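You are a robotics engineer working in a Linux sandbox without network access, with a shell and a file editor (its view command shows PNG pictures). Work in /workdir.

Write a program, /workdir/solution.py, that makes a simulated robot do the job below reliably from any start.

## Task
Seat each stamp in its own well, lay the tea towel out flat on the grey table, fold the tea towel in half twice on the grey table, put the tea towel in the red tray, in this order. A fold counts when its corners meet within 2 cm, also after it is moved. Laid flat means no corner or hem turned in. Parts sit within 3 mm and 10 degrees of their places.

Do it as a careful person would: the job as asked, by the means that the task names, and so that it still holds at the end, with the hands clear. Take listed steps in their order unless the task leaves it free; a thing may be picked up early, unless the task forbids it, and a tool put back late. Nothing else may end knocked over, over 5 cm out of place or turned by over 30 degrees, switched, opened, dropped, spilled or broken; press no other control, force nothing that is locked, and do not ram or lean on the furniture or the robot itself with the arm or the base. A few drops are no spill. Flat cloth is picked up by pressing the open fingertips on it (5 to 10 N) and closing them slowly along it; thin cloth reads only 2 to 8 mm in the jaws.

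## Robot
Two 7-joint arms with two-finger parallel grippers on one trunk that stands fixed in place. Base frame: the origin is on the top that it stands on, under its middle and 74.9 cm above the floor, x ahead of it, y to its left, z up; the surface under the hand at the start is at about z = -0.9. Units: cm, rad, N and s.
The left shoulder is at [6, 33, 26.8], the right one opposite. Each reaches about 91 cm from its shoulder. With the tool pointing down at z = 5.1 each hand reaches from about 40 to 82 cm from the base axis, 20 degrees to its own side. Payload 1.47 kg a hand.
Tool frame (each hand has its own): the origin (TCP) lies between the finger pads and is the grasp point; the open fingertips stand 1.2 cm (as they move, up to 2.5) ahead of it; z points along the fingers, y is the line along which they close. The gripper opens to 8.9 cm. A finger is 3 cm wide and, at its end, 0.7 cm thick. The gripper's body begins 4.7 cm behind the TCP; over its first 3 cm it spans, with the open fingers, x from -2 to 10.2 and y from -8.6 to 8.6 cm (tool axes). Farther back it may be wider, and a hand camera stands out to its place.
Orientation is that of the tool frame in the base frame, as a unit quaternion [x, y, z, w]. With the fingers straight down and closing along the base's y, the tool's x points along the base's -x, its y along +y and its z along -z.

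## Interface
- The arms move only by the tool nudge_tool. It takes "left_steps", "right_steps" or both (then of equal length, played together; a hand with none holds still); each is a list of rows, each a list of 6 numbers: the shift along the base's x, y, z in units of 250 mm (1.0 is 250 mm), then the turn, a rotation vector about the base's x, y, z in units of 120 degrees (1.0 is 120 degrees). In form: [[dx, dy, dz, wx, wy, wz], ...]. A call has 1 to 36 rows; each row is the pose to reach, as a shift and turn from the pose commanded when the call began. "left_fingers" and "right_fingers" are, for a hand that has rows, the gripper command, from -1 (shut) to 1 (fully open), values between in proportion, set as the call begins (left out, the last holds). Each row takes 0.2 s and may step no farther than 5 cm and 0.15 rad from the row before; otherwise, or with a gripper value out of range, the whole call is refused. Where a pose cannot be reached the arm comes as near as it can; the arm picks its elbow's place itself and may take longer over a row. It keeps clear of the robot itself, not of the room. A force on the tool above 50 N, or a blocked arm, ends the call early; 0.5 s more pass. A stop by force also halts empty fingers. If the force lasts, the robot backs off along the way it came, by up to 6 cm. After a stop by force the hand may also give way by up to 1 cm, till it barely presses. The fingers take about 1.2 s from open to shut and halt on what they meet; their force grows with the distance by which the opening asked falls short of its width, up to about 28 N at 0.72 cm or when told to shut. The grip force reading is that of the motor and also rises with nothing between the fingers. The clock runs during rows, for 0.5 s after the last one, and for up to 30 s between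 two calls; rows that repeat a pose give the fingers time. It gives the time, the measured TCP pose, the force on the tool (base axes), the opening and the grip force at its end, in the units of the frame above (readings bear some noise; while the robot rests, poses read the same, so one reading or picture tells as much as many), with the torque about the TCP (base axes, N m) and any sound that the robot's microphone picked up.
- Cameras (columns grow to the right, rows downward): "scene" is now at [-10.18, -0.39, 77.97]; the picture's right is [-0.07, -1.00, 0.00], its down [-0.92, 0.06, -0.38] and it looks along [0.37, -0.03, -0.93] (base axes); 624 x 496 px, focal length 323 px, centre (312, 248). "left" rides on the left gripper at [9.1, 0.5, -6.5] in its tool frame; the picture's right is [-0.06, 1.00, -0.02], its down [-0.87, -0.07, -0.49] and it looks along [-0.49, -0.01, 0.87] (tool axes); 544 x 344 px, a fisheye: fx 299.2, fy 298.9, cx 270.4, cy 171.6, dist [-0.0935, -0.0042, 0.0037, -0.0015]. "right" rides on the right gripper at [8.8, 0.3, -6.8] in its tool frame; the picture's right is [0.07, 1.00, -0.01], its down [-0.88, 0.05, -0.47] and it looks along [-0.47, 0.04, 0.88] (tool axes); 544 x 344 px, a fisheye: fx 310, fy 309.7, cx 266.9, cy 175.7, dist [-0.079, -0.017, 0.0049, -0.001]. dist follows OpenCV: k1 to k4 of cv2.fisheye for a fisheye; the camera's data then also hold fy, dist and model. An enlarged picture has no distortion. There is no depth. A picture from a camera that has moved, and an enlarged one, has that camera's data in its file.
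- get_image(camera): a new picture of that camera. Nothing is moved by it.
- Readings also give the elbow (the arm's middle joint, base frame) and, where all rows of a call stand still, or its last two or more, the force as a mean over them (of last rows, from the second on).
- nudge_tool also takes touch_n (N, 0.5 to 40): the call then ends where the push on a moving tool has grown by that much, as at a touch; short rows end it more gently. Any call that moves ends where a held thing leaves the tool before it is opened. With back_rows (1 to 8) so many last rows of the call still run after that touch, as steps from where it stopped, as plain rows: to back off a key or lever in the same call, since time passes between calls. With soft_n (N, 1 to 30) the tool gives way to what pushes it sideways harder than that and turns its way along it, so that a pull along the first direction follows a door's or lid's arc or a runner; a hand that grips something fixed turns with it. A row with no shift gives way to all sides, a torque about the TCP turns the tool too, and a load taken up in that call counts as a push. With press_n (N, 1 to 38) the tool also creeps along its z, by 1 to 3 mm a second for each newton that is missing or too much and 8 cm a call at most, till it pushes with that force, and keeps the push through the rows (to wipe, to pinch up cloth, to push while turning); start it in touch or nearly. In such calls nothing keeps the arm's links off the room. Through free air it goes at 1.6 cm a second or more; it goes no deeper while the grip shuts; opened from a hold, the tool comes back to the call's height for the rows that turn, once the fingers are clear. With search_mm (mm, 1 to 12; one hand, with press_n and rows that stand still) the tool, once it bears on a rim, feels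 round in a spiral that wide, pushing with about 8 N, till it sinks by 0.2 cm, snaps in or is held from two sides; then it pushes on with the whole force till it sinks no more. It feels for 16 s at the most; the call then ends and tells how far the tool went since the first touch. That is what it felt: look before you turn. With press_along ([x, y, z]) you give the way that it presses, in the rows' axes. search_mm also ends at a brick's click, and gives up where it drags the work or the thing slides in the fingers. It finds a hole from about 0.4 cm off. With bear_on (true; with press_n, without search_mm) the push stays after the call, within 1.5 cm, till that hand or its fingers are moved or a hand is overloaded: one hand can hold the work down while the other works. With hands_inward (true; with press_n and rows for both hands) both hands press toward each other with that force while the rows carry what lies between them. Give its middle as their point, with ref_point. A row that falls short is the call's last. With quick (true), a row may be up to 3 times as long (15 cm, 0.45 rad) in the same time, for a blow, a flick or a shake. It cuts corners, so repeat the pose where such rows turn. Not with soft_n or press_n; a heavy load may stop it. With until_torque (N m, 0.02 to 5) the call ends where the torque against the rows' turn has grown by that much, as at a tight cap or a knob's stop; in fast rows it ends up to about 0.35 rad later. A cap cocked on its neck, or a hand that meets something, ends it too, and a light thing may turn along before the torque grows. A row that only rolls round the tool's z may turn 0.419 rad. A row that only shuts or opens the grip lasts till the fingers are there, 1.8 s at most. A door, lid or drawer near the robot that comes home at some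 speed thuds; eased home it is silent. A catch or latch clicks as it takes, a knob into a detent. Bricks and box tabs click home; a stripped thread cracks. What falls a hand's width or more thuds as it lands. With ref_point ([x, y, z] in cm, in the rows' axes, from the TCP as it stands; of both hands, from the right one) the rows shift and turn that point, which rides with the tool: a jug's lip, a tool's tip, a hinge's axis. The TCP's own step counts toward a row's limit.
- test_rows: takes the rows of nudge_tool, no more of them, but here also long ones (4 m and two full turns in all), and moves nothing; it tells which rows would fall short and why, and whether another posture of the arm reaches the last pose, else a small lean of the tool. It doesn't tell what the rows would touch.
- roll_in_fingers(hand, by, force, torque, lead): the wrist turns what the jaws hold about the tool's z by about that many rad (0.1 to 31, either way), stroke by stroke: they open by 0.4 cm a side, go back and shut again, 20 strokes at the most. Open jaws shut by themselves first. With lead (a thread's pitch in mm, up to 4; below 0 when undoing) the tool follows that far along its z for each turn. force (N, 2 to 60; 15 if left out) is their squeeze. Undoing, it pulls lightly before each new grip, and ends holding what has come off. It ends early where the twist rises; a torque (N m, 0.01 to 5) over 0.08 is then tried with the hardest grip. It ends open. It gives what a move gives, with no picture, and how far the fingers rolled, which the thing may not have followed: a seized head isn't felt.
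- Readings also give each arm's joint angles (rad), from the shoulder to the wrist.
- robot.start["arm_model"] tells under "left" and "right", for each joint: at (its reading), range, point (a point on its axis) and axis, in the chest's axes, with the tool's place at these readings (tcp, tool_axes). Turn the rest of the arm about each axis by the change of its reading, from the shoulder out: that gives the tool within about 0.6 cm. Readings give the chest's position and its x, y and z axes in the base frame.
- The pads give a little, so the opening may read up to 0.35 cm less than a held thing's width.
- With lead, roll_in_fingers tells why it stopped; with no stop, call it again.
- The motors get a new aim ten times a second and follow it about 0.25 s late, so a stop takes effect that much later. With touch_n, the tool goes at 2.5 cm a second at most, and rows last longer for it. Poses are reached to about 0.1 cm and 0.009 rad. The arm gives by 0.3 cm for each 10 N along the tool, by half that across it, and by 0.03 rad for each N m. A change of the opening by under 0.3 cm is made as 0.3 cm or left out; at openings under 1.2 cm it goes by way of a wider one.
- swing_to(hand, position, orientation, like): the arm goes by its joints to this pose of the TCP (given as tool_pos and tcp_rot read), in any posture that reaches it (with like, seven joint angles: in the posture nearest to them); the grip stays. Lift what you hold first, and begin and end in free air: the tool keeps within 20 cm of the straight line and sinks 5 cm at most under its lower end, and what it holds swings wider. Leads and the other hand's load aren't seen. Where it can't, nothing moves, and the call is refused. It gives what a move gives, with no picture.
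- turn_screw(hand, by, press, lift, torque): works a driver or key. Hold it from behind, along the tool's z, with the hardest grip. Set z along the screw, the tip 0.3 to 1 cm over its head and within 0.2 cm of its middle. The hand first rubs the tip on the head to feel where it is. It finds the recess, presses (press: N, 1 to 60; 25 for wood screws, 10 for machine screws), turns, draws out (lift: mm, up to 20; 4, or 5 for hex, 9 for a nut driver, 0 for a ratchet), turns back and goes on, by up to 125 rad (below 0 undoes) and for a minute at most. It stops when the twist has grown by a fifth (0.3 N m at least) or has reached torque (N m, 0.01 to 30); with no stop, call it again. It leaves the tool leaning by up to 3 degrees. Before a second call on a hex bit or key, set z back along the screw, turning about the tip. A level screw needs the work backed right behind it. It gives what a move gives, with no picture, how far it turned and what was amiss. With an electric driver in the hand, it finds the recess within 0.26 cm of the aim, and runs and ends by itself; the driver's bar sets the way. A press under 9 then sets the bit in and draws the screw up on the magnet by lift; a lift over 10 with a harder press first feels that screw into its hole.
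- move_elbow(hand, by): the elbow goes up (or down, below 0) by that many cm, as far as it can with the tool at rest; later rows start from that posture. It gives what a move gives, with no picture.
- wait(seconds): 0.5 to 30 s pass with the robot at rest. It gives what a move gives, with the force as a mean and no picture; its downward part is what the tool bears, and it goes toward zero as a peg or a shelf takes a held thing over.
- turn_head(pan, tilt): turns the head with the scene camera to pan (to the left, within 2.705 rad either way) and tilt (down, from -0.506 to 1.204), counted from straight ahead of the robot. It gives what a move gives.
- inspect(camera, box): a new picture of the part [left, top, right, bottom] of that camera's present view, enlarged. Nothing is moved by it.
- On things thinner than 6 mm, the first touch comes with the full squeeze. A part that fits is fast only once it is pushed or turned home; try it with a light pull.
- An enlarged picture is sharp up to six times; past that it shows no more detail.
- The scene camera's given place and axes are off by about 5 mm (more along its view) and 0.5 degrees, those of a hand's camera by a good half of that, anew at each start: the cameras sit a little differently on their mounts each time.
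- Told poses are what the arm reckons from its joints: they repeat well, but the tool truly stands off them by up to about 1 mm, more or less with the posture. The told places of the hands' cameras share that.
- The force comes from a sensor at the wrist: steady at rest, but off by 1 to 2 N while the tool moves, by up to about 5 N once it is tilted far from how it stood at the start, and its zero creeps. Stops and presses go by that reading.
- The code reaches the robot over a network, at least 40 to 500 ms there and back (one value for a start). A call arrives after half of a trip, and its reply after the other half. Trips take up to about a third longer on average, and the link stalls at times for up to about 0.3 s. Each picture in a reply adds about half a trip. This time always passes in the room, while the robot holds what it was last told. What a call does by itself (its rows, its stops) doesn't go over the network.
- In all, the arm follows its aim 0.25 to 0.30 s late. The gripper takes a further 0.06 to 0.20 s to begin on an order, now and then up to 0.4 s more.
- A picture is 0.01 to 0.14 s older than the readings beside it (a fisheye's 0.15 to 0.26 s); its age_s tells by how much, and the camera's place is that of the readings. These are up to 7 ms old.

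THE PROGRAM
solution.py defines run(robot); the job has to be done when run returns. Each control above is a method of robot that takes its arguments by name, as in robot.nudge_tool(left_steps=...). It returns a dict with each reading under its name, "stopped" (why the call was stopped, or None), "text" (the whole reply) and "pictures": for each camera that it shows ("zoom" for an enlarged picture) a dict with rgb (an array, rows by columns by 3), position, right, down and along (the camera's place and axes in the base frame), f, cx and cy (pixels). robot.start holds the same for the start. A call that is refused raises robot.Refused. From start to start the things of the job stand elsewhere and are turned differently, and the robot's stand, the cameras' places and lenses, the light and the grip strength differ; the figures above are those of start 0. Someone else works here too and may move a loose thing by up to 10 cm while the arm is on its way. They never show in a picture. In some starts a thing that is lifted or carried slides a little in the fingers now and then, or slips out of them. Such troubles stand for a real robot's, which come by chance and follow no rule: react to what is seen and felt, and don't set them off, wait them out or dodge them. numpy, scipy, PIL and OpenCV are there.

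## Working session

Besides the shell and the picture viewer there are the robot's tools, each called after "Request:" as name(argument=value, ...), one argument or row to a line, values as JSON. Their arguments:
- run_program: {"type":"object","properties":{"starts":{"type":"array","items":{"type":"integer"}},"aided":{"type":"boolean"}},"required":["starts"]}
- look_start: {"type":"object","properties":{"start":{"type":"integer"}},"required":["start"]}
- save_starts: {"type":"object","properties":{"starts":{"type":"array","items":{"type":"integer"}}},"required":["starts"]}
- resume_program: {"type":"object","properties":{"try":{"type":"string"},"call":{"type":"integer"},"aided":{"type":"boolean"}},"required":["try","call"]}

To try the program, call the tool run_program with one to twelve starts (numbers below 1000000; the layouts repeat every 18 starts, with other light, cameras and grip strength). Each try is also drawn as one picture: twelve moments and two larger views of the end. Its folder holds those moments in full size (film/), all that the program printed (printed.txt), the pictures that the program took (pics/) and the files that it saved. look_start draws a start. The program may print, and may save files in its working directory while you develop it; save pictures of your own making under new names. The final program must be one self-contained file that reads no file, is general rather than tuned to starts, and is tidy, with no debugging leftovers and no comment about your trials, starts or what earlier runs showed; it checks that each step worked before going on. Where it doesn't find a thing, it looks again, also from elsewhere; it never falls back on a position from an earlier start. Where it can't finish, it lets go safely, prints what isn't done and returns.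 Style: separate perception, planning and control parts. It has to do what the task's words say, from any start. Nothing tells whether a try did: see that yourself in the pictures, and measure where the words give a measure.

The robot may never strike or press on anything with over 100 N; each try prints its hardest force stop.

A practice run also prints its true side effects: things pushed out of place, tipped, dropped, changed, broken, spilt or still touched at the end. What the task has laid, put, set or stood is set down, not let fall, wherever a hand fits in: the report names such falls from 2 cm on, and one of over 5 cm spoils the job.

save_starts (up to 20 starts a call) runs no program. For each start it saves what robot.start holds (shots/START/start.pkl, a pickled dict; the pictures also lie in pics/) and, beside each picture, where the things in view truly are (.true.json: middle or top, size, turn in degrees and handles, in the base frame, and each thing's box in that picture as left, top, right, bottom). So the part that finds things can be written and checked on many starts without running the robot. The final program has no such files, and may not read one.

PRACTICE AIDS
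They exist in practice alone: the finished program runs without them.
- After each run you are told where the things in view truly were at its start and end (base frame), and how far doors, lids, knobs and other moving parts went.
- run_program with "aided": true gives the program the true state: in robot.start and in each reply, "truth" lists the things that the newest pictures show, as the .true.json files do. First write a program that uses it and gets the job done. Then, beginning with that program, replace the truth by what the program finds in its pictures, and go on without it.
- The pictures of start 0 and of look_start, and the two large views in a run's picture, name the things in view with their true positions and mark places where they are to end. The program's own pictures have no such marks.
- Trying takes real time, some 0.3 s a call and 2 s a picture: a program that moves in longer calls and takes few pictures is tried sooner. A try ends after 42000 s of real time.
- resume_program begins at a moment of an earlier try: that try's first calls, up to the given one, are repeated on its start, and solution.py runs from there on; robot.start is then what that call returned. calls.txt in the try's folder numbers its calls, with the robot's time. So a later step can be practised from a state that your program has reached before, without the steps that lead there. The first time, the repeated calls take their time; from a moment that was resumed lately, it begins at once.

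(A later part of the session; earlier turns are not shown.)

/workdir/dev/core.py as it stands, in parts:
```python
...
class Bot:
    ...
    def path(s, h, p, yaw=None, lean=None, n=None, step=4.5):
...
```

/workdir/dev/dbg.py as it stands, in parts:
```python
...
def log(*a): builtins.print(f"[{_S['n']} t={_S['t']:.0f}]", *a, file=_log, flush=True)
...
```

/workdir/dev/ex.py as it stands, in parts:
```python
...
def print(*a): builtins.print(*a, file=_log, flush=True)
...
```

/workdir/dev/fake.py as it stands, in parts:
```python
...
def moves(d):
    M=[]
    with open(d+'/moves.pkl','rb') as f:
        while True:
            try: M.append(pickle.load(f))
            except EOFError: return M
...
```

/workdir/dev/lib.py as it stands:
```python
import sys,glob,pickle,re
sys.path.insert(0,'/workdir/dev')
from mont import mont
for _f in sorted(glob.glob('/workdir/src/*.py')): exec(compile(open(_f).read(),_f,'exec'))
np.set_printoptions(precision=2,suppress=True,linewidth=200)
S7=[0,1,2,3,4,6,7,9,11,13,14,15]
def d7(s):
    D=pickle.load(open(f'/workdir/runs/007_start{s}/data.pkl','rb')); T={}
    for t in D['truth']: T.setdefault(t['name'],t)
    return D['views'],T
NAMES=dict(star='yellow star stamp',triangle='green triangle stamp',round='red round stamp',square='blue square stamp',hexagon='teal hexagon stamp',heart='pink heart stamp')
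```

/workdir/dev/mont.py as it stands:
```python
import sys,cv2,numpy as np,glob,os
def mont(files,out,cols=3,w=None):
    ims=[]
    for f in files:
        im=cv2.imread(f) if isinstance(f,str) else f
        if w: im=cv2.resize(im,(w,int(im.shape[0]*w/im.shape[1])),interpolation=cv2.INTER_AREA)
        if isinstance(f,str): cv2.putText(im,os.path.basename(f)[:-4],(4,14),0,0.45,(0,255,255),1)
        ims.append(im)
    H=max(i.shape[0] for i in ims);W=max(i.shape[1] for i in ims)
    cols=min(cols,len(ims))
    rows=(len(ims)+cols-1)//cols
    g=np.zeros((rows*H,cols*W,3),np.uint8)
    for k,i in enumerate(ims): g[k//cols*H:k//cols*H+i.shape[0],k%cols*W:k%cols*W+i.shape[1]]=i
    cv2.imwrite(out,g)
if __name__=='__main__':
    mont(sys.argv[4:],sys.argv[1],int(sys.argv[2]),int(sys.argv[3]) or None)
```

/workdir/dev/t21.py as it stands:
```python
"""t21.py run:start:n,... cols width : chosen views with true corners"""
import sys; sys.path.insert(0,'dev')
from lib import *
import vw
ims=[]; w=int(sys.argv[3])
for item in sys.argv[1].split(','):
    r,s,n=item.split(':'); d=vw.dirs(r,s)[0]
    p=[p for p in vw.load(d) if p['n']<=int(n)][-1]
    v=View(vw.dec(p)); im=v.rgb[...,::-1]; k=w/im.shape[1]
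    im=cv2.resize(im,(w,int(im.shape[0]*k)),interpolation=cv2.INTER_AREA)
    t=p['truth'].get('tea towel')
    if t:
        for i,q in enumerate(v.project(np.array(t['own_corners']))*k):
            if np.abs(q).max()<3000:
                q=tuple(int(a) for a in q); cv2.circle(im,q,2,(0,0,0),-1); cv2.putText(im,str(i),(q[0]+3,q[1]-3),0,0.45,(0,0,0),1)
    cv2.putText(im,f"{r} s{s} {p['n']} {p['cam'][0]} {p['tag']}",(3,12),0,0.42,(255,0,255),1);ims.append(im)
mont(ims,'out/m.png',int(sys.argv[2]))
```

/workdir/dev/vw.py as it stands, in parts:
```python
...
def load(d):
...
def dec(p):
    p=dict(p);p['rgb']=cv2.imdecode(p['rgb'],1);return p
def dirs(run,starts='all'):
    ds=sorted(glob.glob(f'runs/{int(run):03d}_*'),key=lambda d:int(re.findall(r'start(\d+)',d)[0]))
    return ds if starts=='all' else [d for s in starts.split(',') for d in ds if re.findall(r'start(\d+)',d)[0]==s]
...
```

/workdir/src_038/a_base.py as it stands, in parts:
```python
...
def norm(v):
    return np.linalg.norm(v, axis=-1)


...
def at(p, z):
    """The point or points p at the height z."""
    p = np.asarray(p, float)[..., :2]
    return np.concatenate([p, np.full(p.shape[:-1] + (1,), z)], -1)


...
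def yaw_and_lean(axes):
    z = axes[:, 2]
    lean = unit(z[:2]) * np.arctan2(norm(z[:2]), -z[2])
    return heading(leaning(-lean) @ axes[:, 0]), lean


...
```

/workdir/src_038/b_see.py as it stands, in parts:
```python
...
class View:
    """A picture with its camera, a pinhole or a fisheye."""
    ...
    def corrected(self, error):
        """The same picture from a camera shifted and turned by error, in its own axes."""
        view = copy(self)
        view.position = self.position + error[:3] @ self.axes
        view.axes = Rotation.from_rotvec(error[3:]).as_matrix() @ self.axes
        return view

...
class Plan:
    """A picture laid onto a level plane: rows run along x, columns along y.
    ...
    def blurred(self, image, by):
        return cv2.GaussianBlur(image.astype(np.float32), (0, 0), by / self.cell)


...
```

```bash
cd /workdir; cat > dev/hl.py <<'E'
"""hl.py RUN starts : holder/board moves"""
import sys; sys.path.insert(0,'dev')
import vw,pickle
for d in vw.dirs(sys.argv[1],sys.argv[2]):
    V=vw.load(d); print(d)
    last=None
    for p in V:
        t=[ (k[-6:],v['centre'],v['yaw'],v['tilt']) for k,v in sorted(p['truth'].items()) if 'holder' in k or 'board' in k]
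        if t!=last: print('  ',p['n'],t)
        last=t
E
python3 dev/hl.py 39 all
```

```text
runs/039_start36
   7 [(' board', [39.6, -37.8, -0.4], 75.0, 0), ('holder', [33.4, -36.2, 0.4], 75.0, 0)]
   59 [(' board', [39.6, -37.9, -0.4], 75.0, 0), ('holder', [33.4, -36.2, 0.4], 76.0, 0)]
   105 [(' board', [39.6, -37.9, -0.4], 75.0, 0), ('holder', [33.3, -36.5, 0.4], 75.0, 0)]
   175 [(' board', [39.8, -37.7, -0.4], 76.0, 0), ('holder', [33.4, -36.6, 0.4], 76.0, 0)]
runs/039_start37
   7 [(' board', [39.2, -38.3, -0.1], 102.0, 0), ('holder', [32.7, -39.7, 1.1], 102.0, 0)]
   58 [(' board', [39.2, -38.3, -0.1], 102.0, 0), ('holder', [32.8, -39.7, 1.1], 102.0, 0)]
   104 [(' board', [39.2, -38.3, -0.1], 102.0, 0), ('holder', [32.8, -39.8, 1.1], 101.0, 0)]
   127 [(' board', [39.2, -38.3, -0.1], 102.0, 0), ('holder', [32.9, -39.7, 1.1], 103.0, 0)]
   173 [(' board', [39.2, -38.3, -0.1], 102.0, 0), ('holder', [32.8, -39.6, 1.1], 101.0, 0)]
runs/039_start39
   7 [(' board', [38.0, -38.6, 0.3], 89.0, 0), ('holder', [31.7, -38.5, 1.3], 89.0, 2)]
runs/039_start41
   7 [(' board', [38.4, -41.1, -0.4], 105.0, 0), ('holder', [31.3, -43.0, 0.8], 105.0, 0)]
   104 [(' board', [38.4, -41.1, -0.4], 105.0, 0), ('holder', [31.2, -43.0, 0.8], 105.0, 0)]
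   127 [(' board', [38.5, -41.1, -0.4], 105.0, 0), ('holder', [31.3, -42.9, 0.8], 102.0, 0)]
   175 [(' board', [38.5, -41.1, -0.4], 105.0, 0), ('holder', [31.1, -42.9, 0.8], 99.0, 0)]
runs/039_start43
   7 [(' board', [40.4, -38.0, -0.2], 98.0, 0), ('holder', [33.4, -39.0, 0.5], 98.0, 0)]
   59 [(' board', [40.4, -38.1, -0.2], 98.0, 0), ('holder', [33.4, -39.0, 0.5], 98.0, 0)]
   84 [(' board', [40.2, -38.1, -0.2], 98.0, 0), ('holder', [33.2, -39.1, 0.5], 98.0, 0)]
   155 [(' board', [40.2, -38.1, -0.2], 98.0, 0), ('holder', [33.3, -39.1, 0.5], 98.0, 0)]
   179 [(' board', [40.0, -38.1, -0.2], 98.0, 0), ('holder', [33.3, -39.0, 0.5], 98.0, 0)]
runs/039_start44
   7 [(' board', [39.6, -41.9, 0.3], 87.0, 0), ('holder', [32.5, -41.5, 1.5], 87.0, 0)]
   81 [(' board', [39.7, -41.9, 0.3], 87.0, 0), ('holder', [32.5, -41.5, 1.5], 87.0, 0)]
   134 [(' board', [39.7, -41.9, 0.3], 87.0, 0), ('holder', [32.5, -41.4, 1.5], 86.0, 0)]
   171 [(' board', [39.7, -41.9, 0.3], 87.0, 0), ('holder', [32.2, -41.2, 1.5], 84.0, 0)]
   203 [(' board', [39.7, -41.9, 0.3], 87.0, 0), ('holder', [32.5, -41.2, 1.5], 81.0, 0)]
   257 [(' board', [39.7, -41.9, 0.3], 87.0, 0), ('holder', [32.5, -41.3, 1.5], 80.0, 0)]
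   311 [(' board', [39.7, -41.9, 0.3], 87.0, 0), ('holder', [32.5, -41.5, 1.5], 80.0, 0)]
runs/039_start45
   7 [(' board', [38.2, -31.7, 0.2], 92.0, 0), ('holder', [31.3, -31.9, 1.0], 92.0, 0)]
   85 [(' board', [38.2, -31.7, 0.2], 92.0, 0), ('holder', [31.4, -31.6, 1.0], 92.0, 0)]
   109 [(' board', [38.2, -31.6, 0.2], 92.0, 0), ('holder', [31.4, -31.8, 1.0], 92.0, 0)]
   133 [(' board', [38.1, -31.6, 0.2], 92.0, 0), ('holder', [31.1, -31.8, 1.0], 92.0, 0)]
   157 [(' board', [38.1, -31.6, 0.2], 92.0, 0), ('holder', [31.2, -32.0, 1.0], 92.0, 0)]
runs/039_start46
   7 [(' board', [45.7, -36.2, -0.3], 86.0, 0), ('holder', [38.4, -35.7, 0.4], 86.0, 0)]
   58 [(' board', [45.7, -36.2, -0.3], 86.0, 0), ('holder', [38.5, -35.6, 0.4], 88.0, 0)]
   81 [(' board', [45.6, -36.1, -0.3], 86.0, 0), ('holder', [38.2, -35.7, 0.4], 85.0, 0)]
   164 [(' board', [45.6, -36.1, -0.3], 86.0, 0), ('holder', [38.3, -35.4, 0.4], 84.0, 0)]
   194 [(' board', [45.7, -36.1, -0.3], 86.0, 0), ('holder', [38.3, -35.4, 0.4], 85.0, 0)]
runs/039_start47
   7 [(' board', [40.6, -37.6, -0.4], 97.0, 0), ('holder', [33.3, -38.5, 0.7], 97.0, 2)]
   124 [(' board', [40.6, -37.7, -0.4], 97.0, 0), ('holder', [33.3, -38.6, 0.7], 97.0, 2)]
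   148 [(' board', [40.6, -37.8, -0.4], 97.0, 0), ('holder', [33.3, -38.8, 0.7], 97.0, 2)]
runs/039_start48
   7 [(' board', [39.7, -37.2, 0.0], 90.0, 0), ('holder', [32.7, -37.2, 0.7], 90.0, 0)]
   60 [(' board', [39.7, -37.2, 0.0], 90.0, 0), ('holder', [32.8, -37.4, 0.7], 90.0, 0)]
   107 [(' board', [39.8, -37.3, 0.0], 89.0, 0), ('holder', [32.9, -37.4, 0.7], 89.0, 0)]
   154 [(' board', [39.7, -37.3, 0.0], 90.0, 0), ('holder', [32.8, -37.6, 0.7], 89.0, 0)]
runs/039_start50
   7 [(' board', [42.2, -36.9, 0.0], 93.0, 0), ('holder', [35.5, -37.3, 0.8], 93.0, 0)]
   61 [(' board', [42.2, -36.9, 0.0], 93.0, 0), ('holder', [35.2, -37.4, 0.8], 93.0, 0)]
   87 [(' board', [41.9, -36.7, 0.0], 93.0, 0), ('holder', [35.2, -36.8, 0.8], 94.0, 0)]
   117 [(' board', [41.9, -36.7, 0.0], 93.0, 0), ('holder', [35.2, -36.9, 0.8], 94.0, 0)]
   159 [(' board', [41.9, -36.7, 0.0], 93.0, 0), ('holder', [35.3, -36.9, 0.8], 94.0, 0)]
   231 [(' board', [41.5, -36.4, 0.0], 92.0, 0), ('holder', [34.6, -37.0, 0.8], 92.0, 0)]
runs/039_start51
   7 [(' board', [38.6, -35.6, -0.3], 83.0, 0), ('holder', [31.9, -34.7, 0.5], 83.0, 0)]
   105 [(' board', [38.3, -35.5, -0.3], 83.0, 0), ('holder', [31.6, -34.7, 0.5], 83.0, 0)]
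   170 [(' board', [38.3, -35.5, -0.3], 83.0, 0), ('holder', [31.7, -34.7, 0.5], 83.0, 0)]
```

```bash
cd /workdir; ls runs | sed 's/_start.*//' | uniq -c | tr '\n' ' '; grep -l "PICK" runs/*/log.txt | sed 's/_start.*//' | uniq -c | tr '\n' ' '; nproc; free -g | head -2
```

```text
      1 002       1 003       1 005       4 006      12 007       6 008       8 009       8 010       8 011       1 012       1 013       1 014       1 015       1 016       1 017       1 018       4 019       6 020       7 021       8 022      12 023      10 024      10 025       1 026       1 027       1 028       1 029       1 030      12 031       1 032       1 033       1 034       1 035       1 036      12 037      12 038      12 039       4 runs/019       6 runs/020      12 runs/031      12 runs/039 # Notes (dev)
2
               total        used        free      shared  buff/cache   available
Mem:               3           0           3           0           0           3
```

```bash
cd /workdir
cat > dev/t30.py <<'E'
"""colours of star face / holder / knob / side in the last holder view of each run"""
import sys; sys.path.insert(0,'dev')
from lib import *
import vw
for run in (19,20,31,39):
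  for d in vw.dirs(run):
    V=vw.load(d)
    try: st=pickle.load(open(d+'/state.pkl','rb')); err=st[3]['right']; grey=st[4]['right']
    except Exception: err=np.zeros(6); grey=None
    if grey is None:
        p=[p for p in V if '_wide_views' in p['stack']][0]; b=p['truth']['grey project board']
        grey=Plan(View(vw.dec(p)),np.array(b['centre']),np.array([19,23]),0.1).grey
    out=[]
    P=[p for p in V if '_inspect_holder' in p['stack']]
    for p in P[-3:]:
        v=View(vw.dec(p)).corrected(err); s=p['truth']['yellow star stamp']; h=p['truth']['wooden stamp holder']
        c=at(s['centre'],s['foot_top_z'][0]+1.25*s['size'][2]/3.8)
        pl=Plan(v,c,3.5,0.03,grey,False); r=norm(pl.xy-c[:2])
        col=pl.blurred(np.dstack([pl.yellow,pl.red]),0.04)
        hue=col[...,1]-0.3*col[...,0]
        inner=r<2; star=inner&(hue<np.percentile(hue[inner],15))
        ring=(r>2.2)&(r<2.5)&(pl.yellow>0.3)
        k=at(s['centre'],s['foot_top_z'][1]); pk=Plan(v,k,0.3,0.03,grey,False)
        out.append(np.r_[np.median(col[star],0),np.median(pl.light[star])/100,np.median(col[ring],0),np.median(pl.light[ring])/100,np.median(pk.yellow),np.median(pk.red),np.std(hue[ring])])
    print(d[5:],np.median(out,0), np.ptp(out,axis=0)[[0,1,3,4]])
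E
python3 dev/t30.py
```

```text
numpy/_core/fromnumeric.py:3860: RuntimeWarning: Mean of empty slice.
  return _methods._mean(a, axis=axis, dtype=dtype,
numpy/_core/_methods.py:144: RuntimeWarning: invalid value encountered in scalar divide
  ret = ret.dtype.type(ret / rcount)
Traceback (most recent call last):
  File "/workdir/dev/t30.py", line 25, in <module>
    print(d[5:],np.median(out,0), np.ptp(out,axis=0)[[0,1,3,4]])
                                  ~~~~~~^^^^^^^^^^^^
ValueError: zero-size array to reduction operation maximum which has no identity
```

```bash
cd /workdir; sed -i 's/for run in (19,20,31,39)/for run in (20,31,39)/' dev/t30.py; python3 dev/t30.py 2>&1 | tail -32
```

```text
numpy/_core/_methods.py:214: RuntimeWarning: invalid value encountered in divide
  ret = ret.dtype.type(ret / rcount)
020_start0 [1.03 0.16 1.89 0.54 0.23 1.67 0.52 0.24 0.01] [0.15 0.01 0.11 0.03]
020_start4 [0.88 0.09 1.86 0.37 0.21 2.02 0.48 0.17 0.01] [0.05 0.   0.03 0.01]
020_start5 [1.21 0.14 1.6  0.35 0.18 1.95 0.54 0.21 0.02] [0.07 0.   0.06 0.02]
020_start7 [0.86 0.09 1.91 0.49 0.21 1.84 0.47 0.16 0.01] [0.03 0.   0.04 0.02]
020_start9 [0.77 0.09 1.94 0.45 0.18 1.82 0.4  0.16 0.01] [0.04 0.   0.05 0.01]
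020_start14 [0.72 0.17 1.74 0.32 0.2  1.77 0.38 0.23 0.  ] [0.11 0.01 0.02 0.01]
031_start0 [1.04 0.16 1.97 0.54 0.23 1.73 0.51 0.23 0.01] [0.07 0.   0.06 0.02]
031_start1 [1.4  0.1  2.04 0.48 0.23 1.76 0.67 0.2  0.05] [0.01 0.   0.02 0.  ]
031_start2 [0.79 0.14 1.62 0.51 0.2  1.81 0.42 0.21 0.01] [0.04 0.   0.1  0.02]
031_start3 [0.78 0.19 1.97 0.41 0.17 1.74 0.37 0.23 0.03] [0.07 0.01 0.05 0.01]
031_start4 [0.9  0.09 1.94 0.39 0.22 2.16 0.5  0.17 0.01] [0.04 0.   0.03 0.01]
031_start5 [1.23 0.17 1.54 0.38 0.23 1.83 0.58 0.26 0.03] [0.07 0.   0.04 0.03]
031_start6 [0.8  0.07 2.1  0.45 0.16 1.9  0.42 0.14 0.01] [0.05 0.   0.04 0.01]
031_start7 [0.88 0.09 1.81 0.54 0.23 1.72 0.48 0.17 0.01] [0.02 0.   0.04 0.02]
031_start8 [0.82 0.15 2.14 0.57 0.22 2.12 0.44 0.22 0.02] [0.01 0.   0.06 0.02]
031_start9 [0.8  0.09 1.92 0.5  0.19 1.82 0.44 0.17 0.01] [0.01 0.   0.01 0.  ]
031_start11 [1.03 0.15 1.58 0.47 0.17 1.56 0.48 0.22 0.03] [0.07 0.   0.06 0.01]
031_start13 [1.05 0.2  2.06 0.54 0.23 1.71 0.51 0.26 0.02] [0.01 0.   0.03 0.01]
039_start36 [1.04 0.06 1.58 0.49 0.2  1.84 0.56 0.16 0.01] [0.09 0.   0.06 0.01]
039_start37 [1.16 0.2  1.89 0.42 0.24 1.89 0.54 0.27 0.02] [0.02 0.   0.04 0.01]
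039_start39 [0.81 0.16 1.3  0.41 0.2  1.47 0.41 0.22 0.01] [0.06 0.01 0.04 0.02]
039_start41 [1.12 0.18 1.64 0.52 0.17 1.51 0.54 0.25 0.03] [0.04 0.   0.05 0.01]
039_start43 [1.24 0.09 1.82 0.64 0.21 1.57 0.64 0.2  0.01] [0.1  0.   0.1  0.02]
039_start44 [ nan  nan  nan  nan  nan  nan 0.35 0.2   nan] [nan nan nan nan]
039_start45 [1.52 0.08 1.98 0.56 0.24 2.25 0.71 0.19 0.03] [0.03 0.   0.03 0.01]
039_start46 [0.83 0.15 1.68 0.56 0.2  1.5  0.44 0.21 0.01] [0.08 0.01 0.1  0.02]
039_start47 [0.7  0.17 1.9  0.49 0.24 2.09 0.36 0.22 0.01] [0.03 0.   0.06 0.01]
039_start48 [0.95 0.19 1.9  0.41 0.24 2.   0.44 0.25 0.01] [0.07 0.   0.05 0.02]
039_start50 [0.82 0.18 1.74 0.54 0.18 1.73 0.42 0.24 0.01] [0.11 0.01 0.1  0.03]
039_start51 [1.02 0.11 1.83 0.39 0.14 1.96 0.51 0.19 0.01] [0.04 0.   0.03 0.01]
```

```bash
cd /workdir; cat > dev/t31.py <<'E'
"""seatings: touch height, search"""
import sys; sys.path.insert(0,'dev')
import vw,pickle,re,numpy as np
np.set_printoptions(precision=2,suppress=True,linewidth=200)
def loadm(d):
    out=[]
    with open(d+'/moves.pkl','rb') as f:
        while True:
            try: out.append(pickle.load(f))
            except EOFError: return out
if __name__=='__main__':
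  for d in vw.dirs(sys.argv[1],sys.argv[2]):
    M={m['n']:m for m in loadm(d)}; print(d[5:],end=' ')
    for l in open(d+'/log.txt'):
        if 'PICK' in l: name=l.split()[3][:3]
        if 'SEAT' in l:
            n=int(l[1:].split()[0]); off=np.array([float(x) for x in re.findall(r'\[([^\]]*)\]',l)[1].split()]); m=M[n]
            if 'search_mm' in m['args']:
                dz=m['before']['right_tool_pos'][2]-m['after']['right_tool_pos'][2]
                print(f"| {name} {off[2]+dz:.2f}>{off[2]:.2f} xy{np.hypot(*off[:2]):.2f} F{np.round(m['before']['right_wrist_force']).astype(int)}",end=' ')
            else: print(f"| {name} {off[2]:.2f}",end=' ')
    print()
E
python3 dev/t31.py 39 all
```

```text
039_start36 | tri 1.05>0.51 xy0.09 F[0 0 0] | sta 0.60 | rou 0.91>0.28 xy0.42 F[ 0 -1 -1] | hex 0.58 | squ 0.59 | hea 0.94>0.48 xy0.57 F[0 0 0] 
039_start37 | tri 0.61 | sta 0.60 | rou 1.01>0.52 xy0.07 F[0 0 0] | hex 1.06>0.48 xy0.07 F[0 0 0] | squ 0.50 | hea 0.96>0.32 xy0.07 F[0 0 0] 
039_start39 | tri 0.21 | sta 0.65 | hex 0.62 | squ 0.59 | hea 0.61 
039_start41 | tri 0.84 | sta 0.85 | rou 0.78 | hex 0.86>0.42 xy0.21 F[0 0 1] | squ 0.75 | hea 1.00>0.61 xy0.14 F[0 0 0] 
039_start43 | tri 0.76>0.26 xy0.25 F[0 0 0] | sta 0.70>0.25 xy0.25 F[0 0 0] | rou 1.10>0.42 xy0.05 F[0 0 0] | hex 0.37 | squ 0.76>0.17 xy0.01 F[ 0  0 -1] | hea 0.74>0.24 xy0.18 F[-1  0  0] 
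039_start44 | tri 0.80 | rou 0.72 | sta 1.39>0.87 xy0.14 F[0 0 0] | hex 0.93>0.76 xy0.06 F[0 1 1] | hea 1.29>0.47 xy0.10 F[0 0 1] | squ 0.90>0.63 xy0.04 F[0 0 1] | sta 0.74>0.40 xy0.14 F[0 1 1] | sta 0.69>0.40 xy0.14 F[0 1 1] 
039_start45 | tri 0.64 | sta 1.02>0.57 xy0.27 F[0 0 0] | rou 0.93>0.43 xy0.25 F[0 0 0] | hex 1.33>0.43 xy0.21 F[1 0 0] | hea 1.18>0.54 xy0.30 F[1 0 0] | squ 0.64 
039_start46 | tri 0.81>0.18 xy0.03 F[0 0 0] | rou 0.69>0.17 xy0.12 F[0 0 0] | sta 0.88>0.33 xy0.16 F[0 0 1] | hex 0.34 | hea 0.75>0.24 xy0.31 F[0 0 0] | squ 0.86>0.31 xy0.05 F[0 0 0] 
039_start47 | tri 0.63 | rou 0.74 | sta 1.22>0.63 xy0.11 F[ 0 -1  0] | hex 1.05>0.62 xy0.15 F[0 0 0] | squ 0.49 | hea 0.67 
039_start48 | tri 0.88>0.09 xy0.31 F[0 0 0] | sta 1.04>0.45 xy0.12 F[0 0 0] | rou 0.93>0.40 xy0.10 F[-1  0  0] | hex 0.49 | hea 1.00>0.28 xy0.26 F[0 0 0] | squ 0.56 
039_start50 | tri 1.13>0.08 xy0.46 F[0 0 0] | sta 0.66>0.21 xy0.42 F[0 0 0] | rou 0.85>0.15 xy0.17 F[-1  0  0] | hex 0.74>0.18 xy0.15 F[0 0 0] | hea 0.56 | squ 0.73>0.16 xy1.08 F[-1 -1  0] 
039_start51 | tri 0.56 | rou 0.49 | sta 0.91>0.25 xy0.33 F[0 0 0] | hex 0.49 | squ 0.97>0.23 xy0.00 F[0 0 0] | hea 0.46 
```

```bash
cd /workdir; python3 - <<'E'
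import sys; sys.path.insert(0,'dev')
import vw,t31
for r,s,name,n in ((39,'39','red round stamp',74),(31,'9','pink heart stamp',165),(31,'5',None,0)):
    d=vw.dirs(r,s)[0]; V=vw.load(d); last=None
    for m in t31.loadm(d):
        if 'left the tool' in str(m['after'].get('stopped')): print('slip',m['n'],m['before']['right_tool_pos'],m['after']['right_tool_pos'],m['after']['stopped'][:30],len(m['args'].get('right_steps',[])))
    print(V[0]['truth']['wooden stamp holder'])
    if name:
      for p in V:
        t=p['truth'][name]
        if t!=last: print(p['n'],t)
        last=t
E
python3 dev/t21.py 39:39:81,39:39:84,31:9:172,31:9:175 2 700
```

```text
slip 74 [42.34, -51.01, 4.59] [41.43, -38.0, 7.43] stopped in row 15 (right hand) 23
{'name': 'wooden stamp holder', 'centre': [31.7, -38.5, 1.3], 'size': [17.3, 11.8, 1.4], 'yaw': 89.0, 'tilt': 2, 'foot_top_z': [0.4, 2.2]}
7 {'name': 'red round stamp', 'centre': [42.4, -50.4, 2.0], 'size': [3.6, 3.6, 3.9], 'yaw': -88.0, 'tilt': 12, 'foot_top_z': [-0.3, 4.3]}
58 {'name': 'red round stamp', 'centre': [42.4, -50.4, 2.0], 'size': [3.6, 3.6, 3.9], 'yaw': -87.0, 'tilt': 12, 'foot_top_z': [-0.3, 4.3]}
79 {'name': 'red round stamp', 'centre': [49.9, -39.4, 1.8], 'size': [3.6, 3.6, 3.9], 'yaw': -84.0, 'tilt': 114, 'foot_top_z': [-0.7, 4.3]}
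slip 160 [51.8, -38.76, 4.73] [47.41, -32.68, 7.37] stopped in row 9 (right hand): 21
{'name': 'wooden stamp holder', 'centre': [31.3, -31.9, 1.0], 'size': [16.7, 11.4, 1.4], 'yaw': 92.0, 'tilt': 0, 'foot_top_z': [0.3, 1.6]}
7 {'name': 'pink heart stamp', 'centre': [51.8, -38.6, 2.1], 'size': [3.7, 3.5, 3.7], 'yaw': 177.0, 'tilt': 0, 'foot_top_z': [0.3, 4.0]}
166 {'name': 'pink heart stamp', 'centre': [55.9, -33.8, 0.7], 'size': [3.7, 3.5, 3.7], 'yaw': 71.0, 'tilt': 103, 'foot_top_z': [-2.3, 3.6]}
{'name': 'wooden stamp holder', 'centre': [31.3, -43.0, 0.8], 'size': [18.0, 12.3, 1.5], 'yaw': 105.0, 'tilt': 0, 'foot_top_z': [0.1, 1.6]}
```

View /workdir/out/m.png

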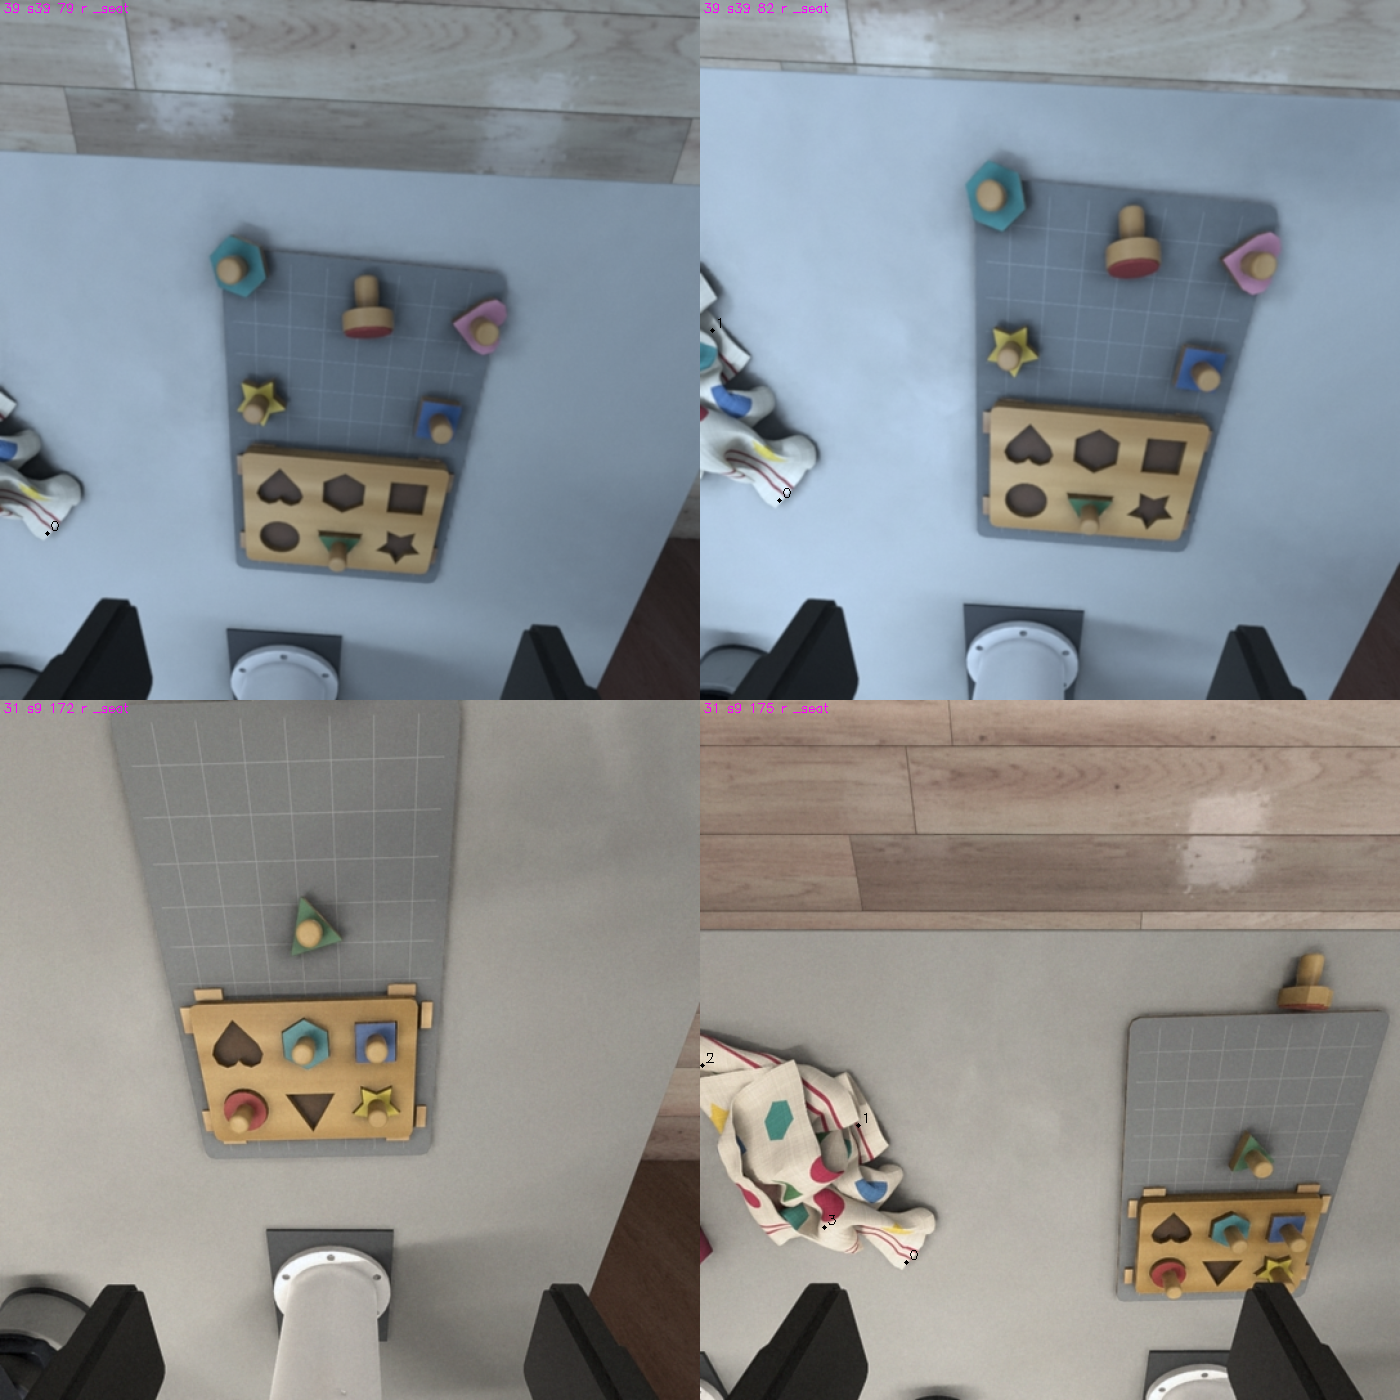

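```bash
cd /workdir; grep -n "left the tool\|not in the fingers" runs/*/log.txt | grep SETB | cut -c1-200 | head -30; python3 - <<'E'
import sys; sys.path.insert(0,'dev')
from lib import *
import vw,t31
for r,s in ((39,'39'),(31,'9'),(20,'5'),(20,'9'),(31,'5')):
    d=vw.dirs(r,s)[0]
    try: M=t31.loadm(d)
    except FileNotFoundError: M=[]
    for m in M:
        if 'left the tool' in str(m['after'].get('stopped')):
            a=m['after'];print(d,m['n'],a['t'],a['right_tool_pos'],yaw_and_lean(Rotation.from_quat(a['right_tcp_rot']).as_matrix()),a['right_grip_width'],a['text'][-300:])
E
head -24 runs/020_start5/log.txt | cut -c1-200; grep "PICK\|SEAT\|SETB" runs/031_start5/log.txt | head -20| cut -c1-160
```

```text
runs/021_start13/log.txt:14:[99 t=166] SETBACK stopped in row 2 (left hand): the held thing left the tool; the commanded pose is now the measured one ['shift', '_move', 'move']
runs/021_start13/log.txt:23:[113 t=189] SETBACK stopped in row 12 (right hand): the held thing left the tool; the commanded pose is now the measured one ['go', '_move', 'move']
runs/023_start0/log.txt:14:[88 t=143] SETBACK stopped in row 2 (left hand): the held thing left the tool; the commanded pose is now the measured one ['shift', '_move', 'move']
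runs/024_start0/log.txt:14:[81 t=131] SETBACK stopped in row 2 (right hand): the held thing left the tool; the commanded pose is now the measured one ['shift', '_move', 'move']
runs/024_start2/log.txt:15:[81 t=121] SETBACK stopped in row 2 (right hand): the held thing left the tool; the commanded pose is now the measured one ['shift', '_move', 'move']
runs/024_start4/log.txt:14:[81 t=146] SETBACK stopped in row 2 (right hand): the held thing left the tool; the commanded pose is now the measured one ['shift', '_move', 'move']
runs/024_start5/log.txt:20:[105 t=154] SETBACK stopped in row 2 (right hand): the held thing left the tool; the commanded pose is now the measured one ['shift', '_move', 'move']
runs/024_start6/log.txt:14:[81 t=146] SETBACK stopped in row 2 (right hand): the held thing left the tool; the commanded pose is now the measured one ['shift', '_move', 'move']
runs/025_start13/log.txt:10:[57 t=90] SETBACK stopped in row 2 (right hand): the held thing left the tool; the commanded pose is now the measured one ['shift', '_move', 'move']
runs/026_start10/log.txt:18:[87 t=422] SETBACK stopped in row 2 (left hand): the held thing left the tool; the commanded pose is now the measured one ['shift', '_move', 'move']
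runs/031_start0/log.txt:44:[413 t=763] SETBACK stopped in row 2 (left hand): the held thing left the tool; the commanded pose is now the measured one ['shut_and_lift', 'shift', '_move', 'move']
runs/031_start9/log.txt:15:[160 t=282] SETBACK stopped in row 9 (right hand): the held thing left the tool; the commanded pose is now the measured one ['_seat', '_carry', '_move', 'move']
runs/038_start21/log.txt:26:[209 t=303] SETBACK stopped in row 9 (left hand): the held thing left the tool; the commanded pose is now the measured one ['carry', 'through', '_move', 'move']
runs/038_start25/log.txt:31:[290 t=488] SETBACK stopped in row 2 (left hand): the held thing left the tool; the commanded pose is now the measured one ['shut_and_lift', 'shift', '_move', 'move']
runs/038_start27/log.txt:19:[169 t=282] SETBACK stopped in row 2 (right hand): the held thing left the tool; the commanded pose is now the measured one ['shut_and_lift', 'shift', '_move', 'move']
runs/038_start27/log.txt:32:[225 t=381] SETBACK stopped in row 1 (right hand): the held thing left the tool; the commanded pose is now the measured one ['shut_and_lift', 'shift', '_move', 'move']
runs/038_start35/log.txt:58:[401 t=629] SETBACK stopped in row 2 (left hand): the held thing left the tool; the commanded pose is now the measured one ['shut_and_lift', 'shift', '_move', 'move']
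runs/038_start35/log.txt:59:[401 t=629] SETBACK the towel is not in the fingers ['_take_far_edge', '_scoop', 'check']
runs/039_start39/log.txt:6:[74 t=112] SETBACK stopped in row 15 (right hand): the held thing left the tool; the commanded pose is now the measured one ['_seat', '_carry', '_move', 'move']
runs/039_start51/log.txt:13:[144 t=226] SETBACK stopped in row 8 (right hand): the held thing left the tool; the commanded pose is now the measured one ['_seat', '_carry', '_move', 'move']
runs/039_start39 74 112.1 [41.43, -38.0, 7.43] (np.float64(0.004003998654651481), array([-0.08,  0.  ])) 0.0 ight joints allow a turn about the tool's z of: [3.142, -2.793]
chest position: [-0.0, -0.01, 26.81]
chest axes: [[1.0, 0.0, 0.0], [0.0, 1.0, 0.0], [0.0, 0.0, 1.0]]
head pan, tilt: [-0.086, 1.21]
stopped in row 15 (right hand): the held thing left the tool; the commanded pose is now the measured one
runs/031_start9 160 282.3 [47.41, -32.68, 7.37] (np.float64(0.6808031376190923), array([ 0.01, -0.  ])) 0.0 
right joints allow a turn about the tool's z of: [4.538, -2.269]
chest position: [0.01, -0.0, 26.79]
chest axes: [[1.0, 0.0, 0.0], [0.0, 1.0, 0.0], [0.0, 0.0, 1.0]]
head pan, tilt: [0.049, 1.183]
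stopped in row 9 (right hand): the held thing left the tool; the commanded pose is now the measured one
[11 t=16] table z -0.9299795895702704 -0.9
[12 t=19]   SHORT right [50.52 43.35 19.56] 0.0 at [43.65 21.62 17.11] 0.16 _view _wide_views
[14 t=20]   SHORT right [41.84 49.66 12.06] -1.7 at [43.64 21.63 17.13] 0.16 _view _measure_holder
[16 t=22]   SHORT right [42.07 48.68  5.27] 0 at [43.64 21.72 17.08] 0.16 _view _measure_holder
[18 t=24]   SHORT right [41.15 53.04  6.59] 0 at [43.64 21.72 17.08] 0.16 _view _measure_holder
[20 t=26]   SHORT right [48.59 45.02 17.75] 0 at [43.64 21.72 17.08] 0.16 _view _measure_holder
[22 t=27]   SHORT right [40.63 54.57 11.61] 0 at [43.64 21.72 17.08] 0.16 _view _measure_holder
[24 t=29]   SHORT right [41.98 49.24 11.68] 1.7 at [43.64 21.72 17.08] 0.16 _view _measure_holder
[39 t=52] CAL [-0.21  0.13  0.04] [-0.16  0.24  0.39] Face(centre=array([ 31.16, -43.05,   1.64]), yaw=0.0, lean=array([-0.01,  0.  ]), scale=np.float64(1.0801769217746995), support=1.0)
[39 t=52] holder err [-0.14 -0.05  0.09] scale 1.02 tilt [-0.42  0.18] 0
[50 t=66] PICK triangle [ 46.06 -44.58   1.03] tilt 14 1.65 yaw -0.2 holder [ 31.01 -43.21   1.64] 0.27
[53 t=73]   STOP stopped in row 2 (right hand): it sank and bears again, or is held from two sides; the commanded pose is now the measured one
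[53 t=73] SEAT True [-0.    0.01  0.61] 3
[66 t=88]   SITS False [-2.61  0.06  0.88] [0.14 0.06] 0.3
[68 t=92]   SITS False [-2.71  0.09  0.75] [ 0.13 -0.13] 0.25
[72 t=97] SETBACK the stamp has moved ['run', 'p', '_pick']
[82 t=109]   SITS False [-2.64  0.19  0.38] [ 0.08 -0.15] 0.31
[84 t=112]   SITS False [-2.56  0.33  0.41] [0.18 0.08] 0.34
[86 t=117]   SITS True [-2.5   0.09  0.56] [-0. -0.] 0.57
[93 t=126] PICK star [ 42.92 -33.86   0.78] tilt 0 1.65 yaw -0.11 holder [ 30.81 -43.23   1.64] 0.27
[96 t=136]   STOP stopped in row 2 (right hand): it sank and bears again, or is held from two sides; the commanded pose is now the measured one
[96 t=136] SEAT True [-0.01  0.05  0.16] 3
[109 t=152]   SITS True [-2.44 -5.11  0.58] [0.06 0.11] 0.28
[116 t=161] PICK hexagon [ 52.01 -35.15   1.16] tilt 0 1.68 yaw -0.16 holder [ 31.12 -43.1    1.64] 0.27
[50 t=68] PICK triangle [ 45.96 -44.63   1.17] 1.68
[53 t=92] SEAT True [0.08 0.04 0.26]
[73 t=117] PICK round [ 44.42 -38.94   1.21] 1.68
[76 t=140] SEAT True [0.06 0.02 0.36]
[96 t=166] PICK star [ 42.92 -34.01   1.19] 1.68
[99 t=190] SEAT True [0.11 0.01 0.29]
[119 t=216] PICK hexagon [ 52.08 -35.3    1.12] 1.68
[121 t=222] SEAT True [0.05 0.03 0.49]
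[142 t=244] PICK square [ 51.23 -44.23   1.27] 1.68
[144 t=250] SEAT True [0.07 0.   0.64]
[166 t=279] PICK heart [ 54.35 -46.73   1.17] 1.68
[169 t=290] SEAT True [0.08 0.11 0.54]
```

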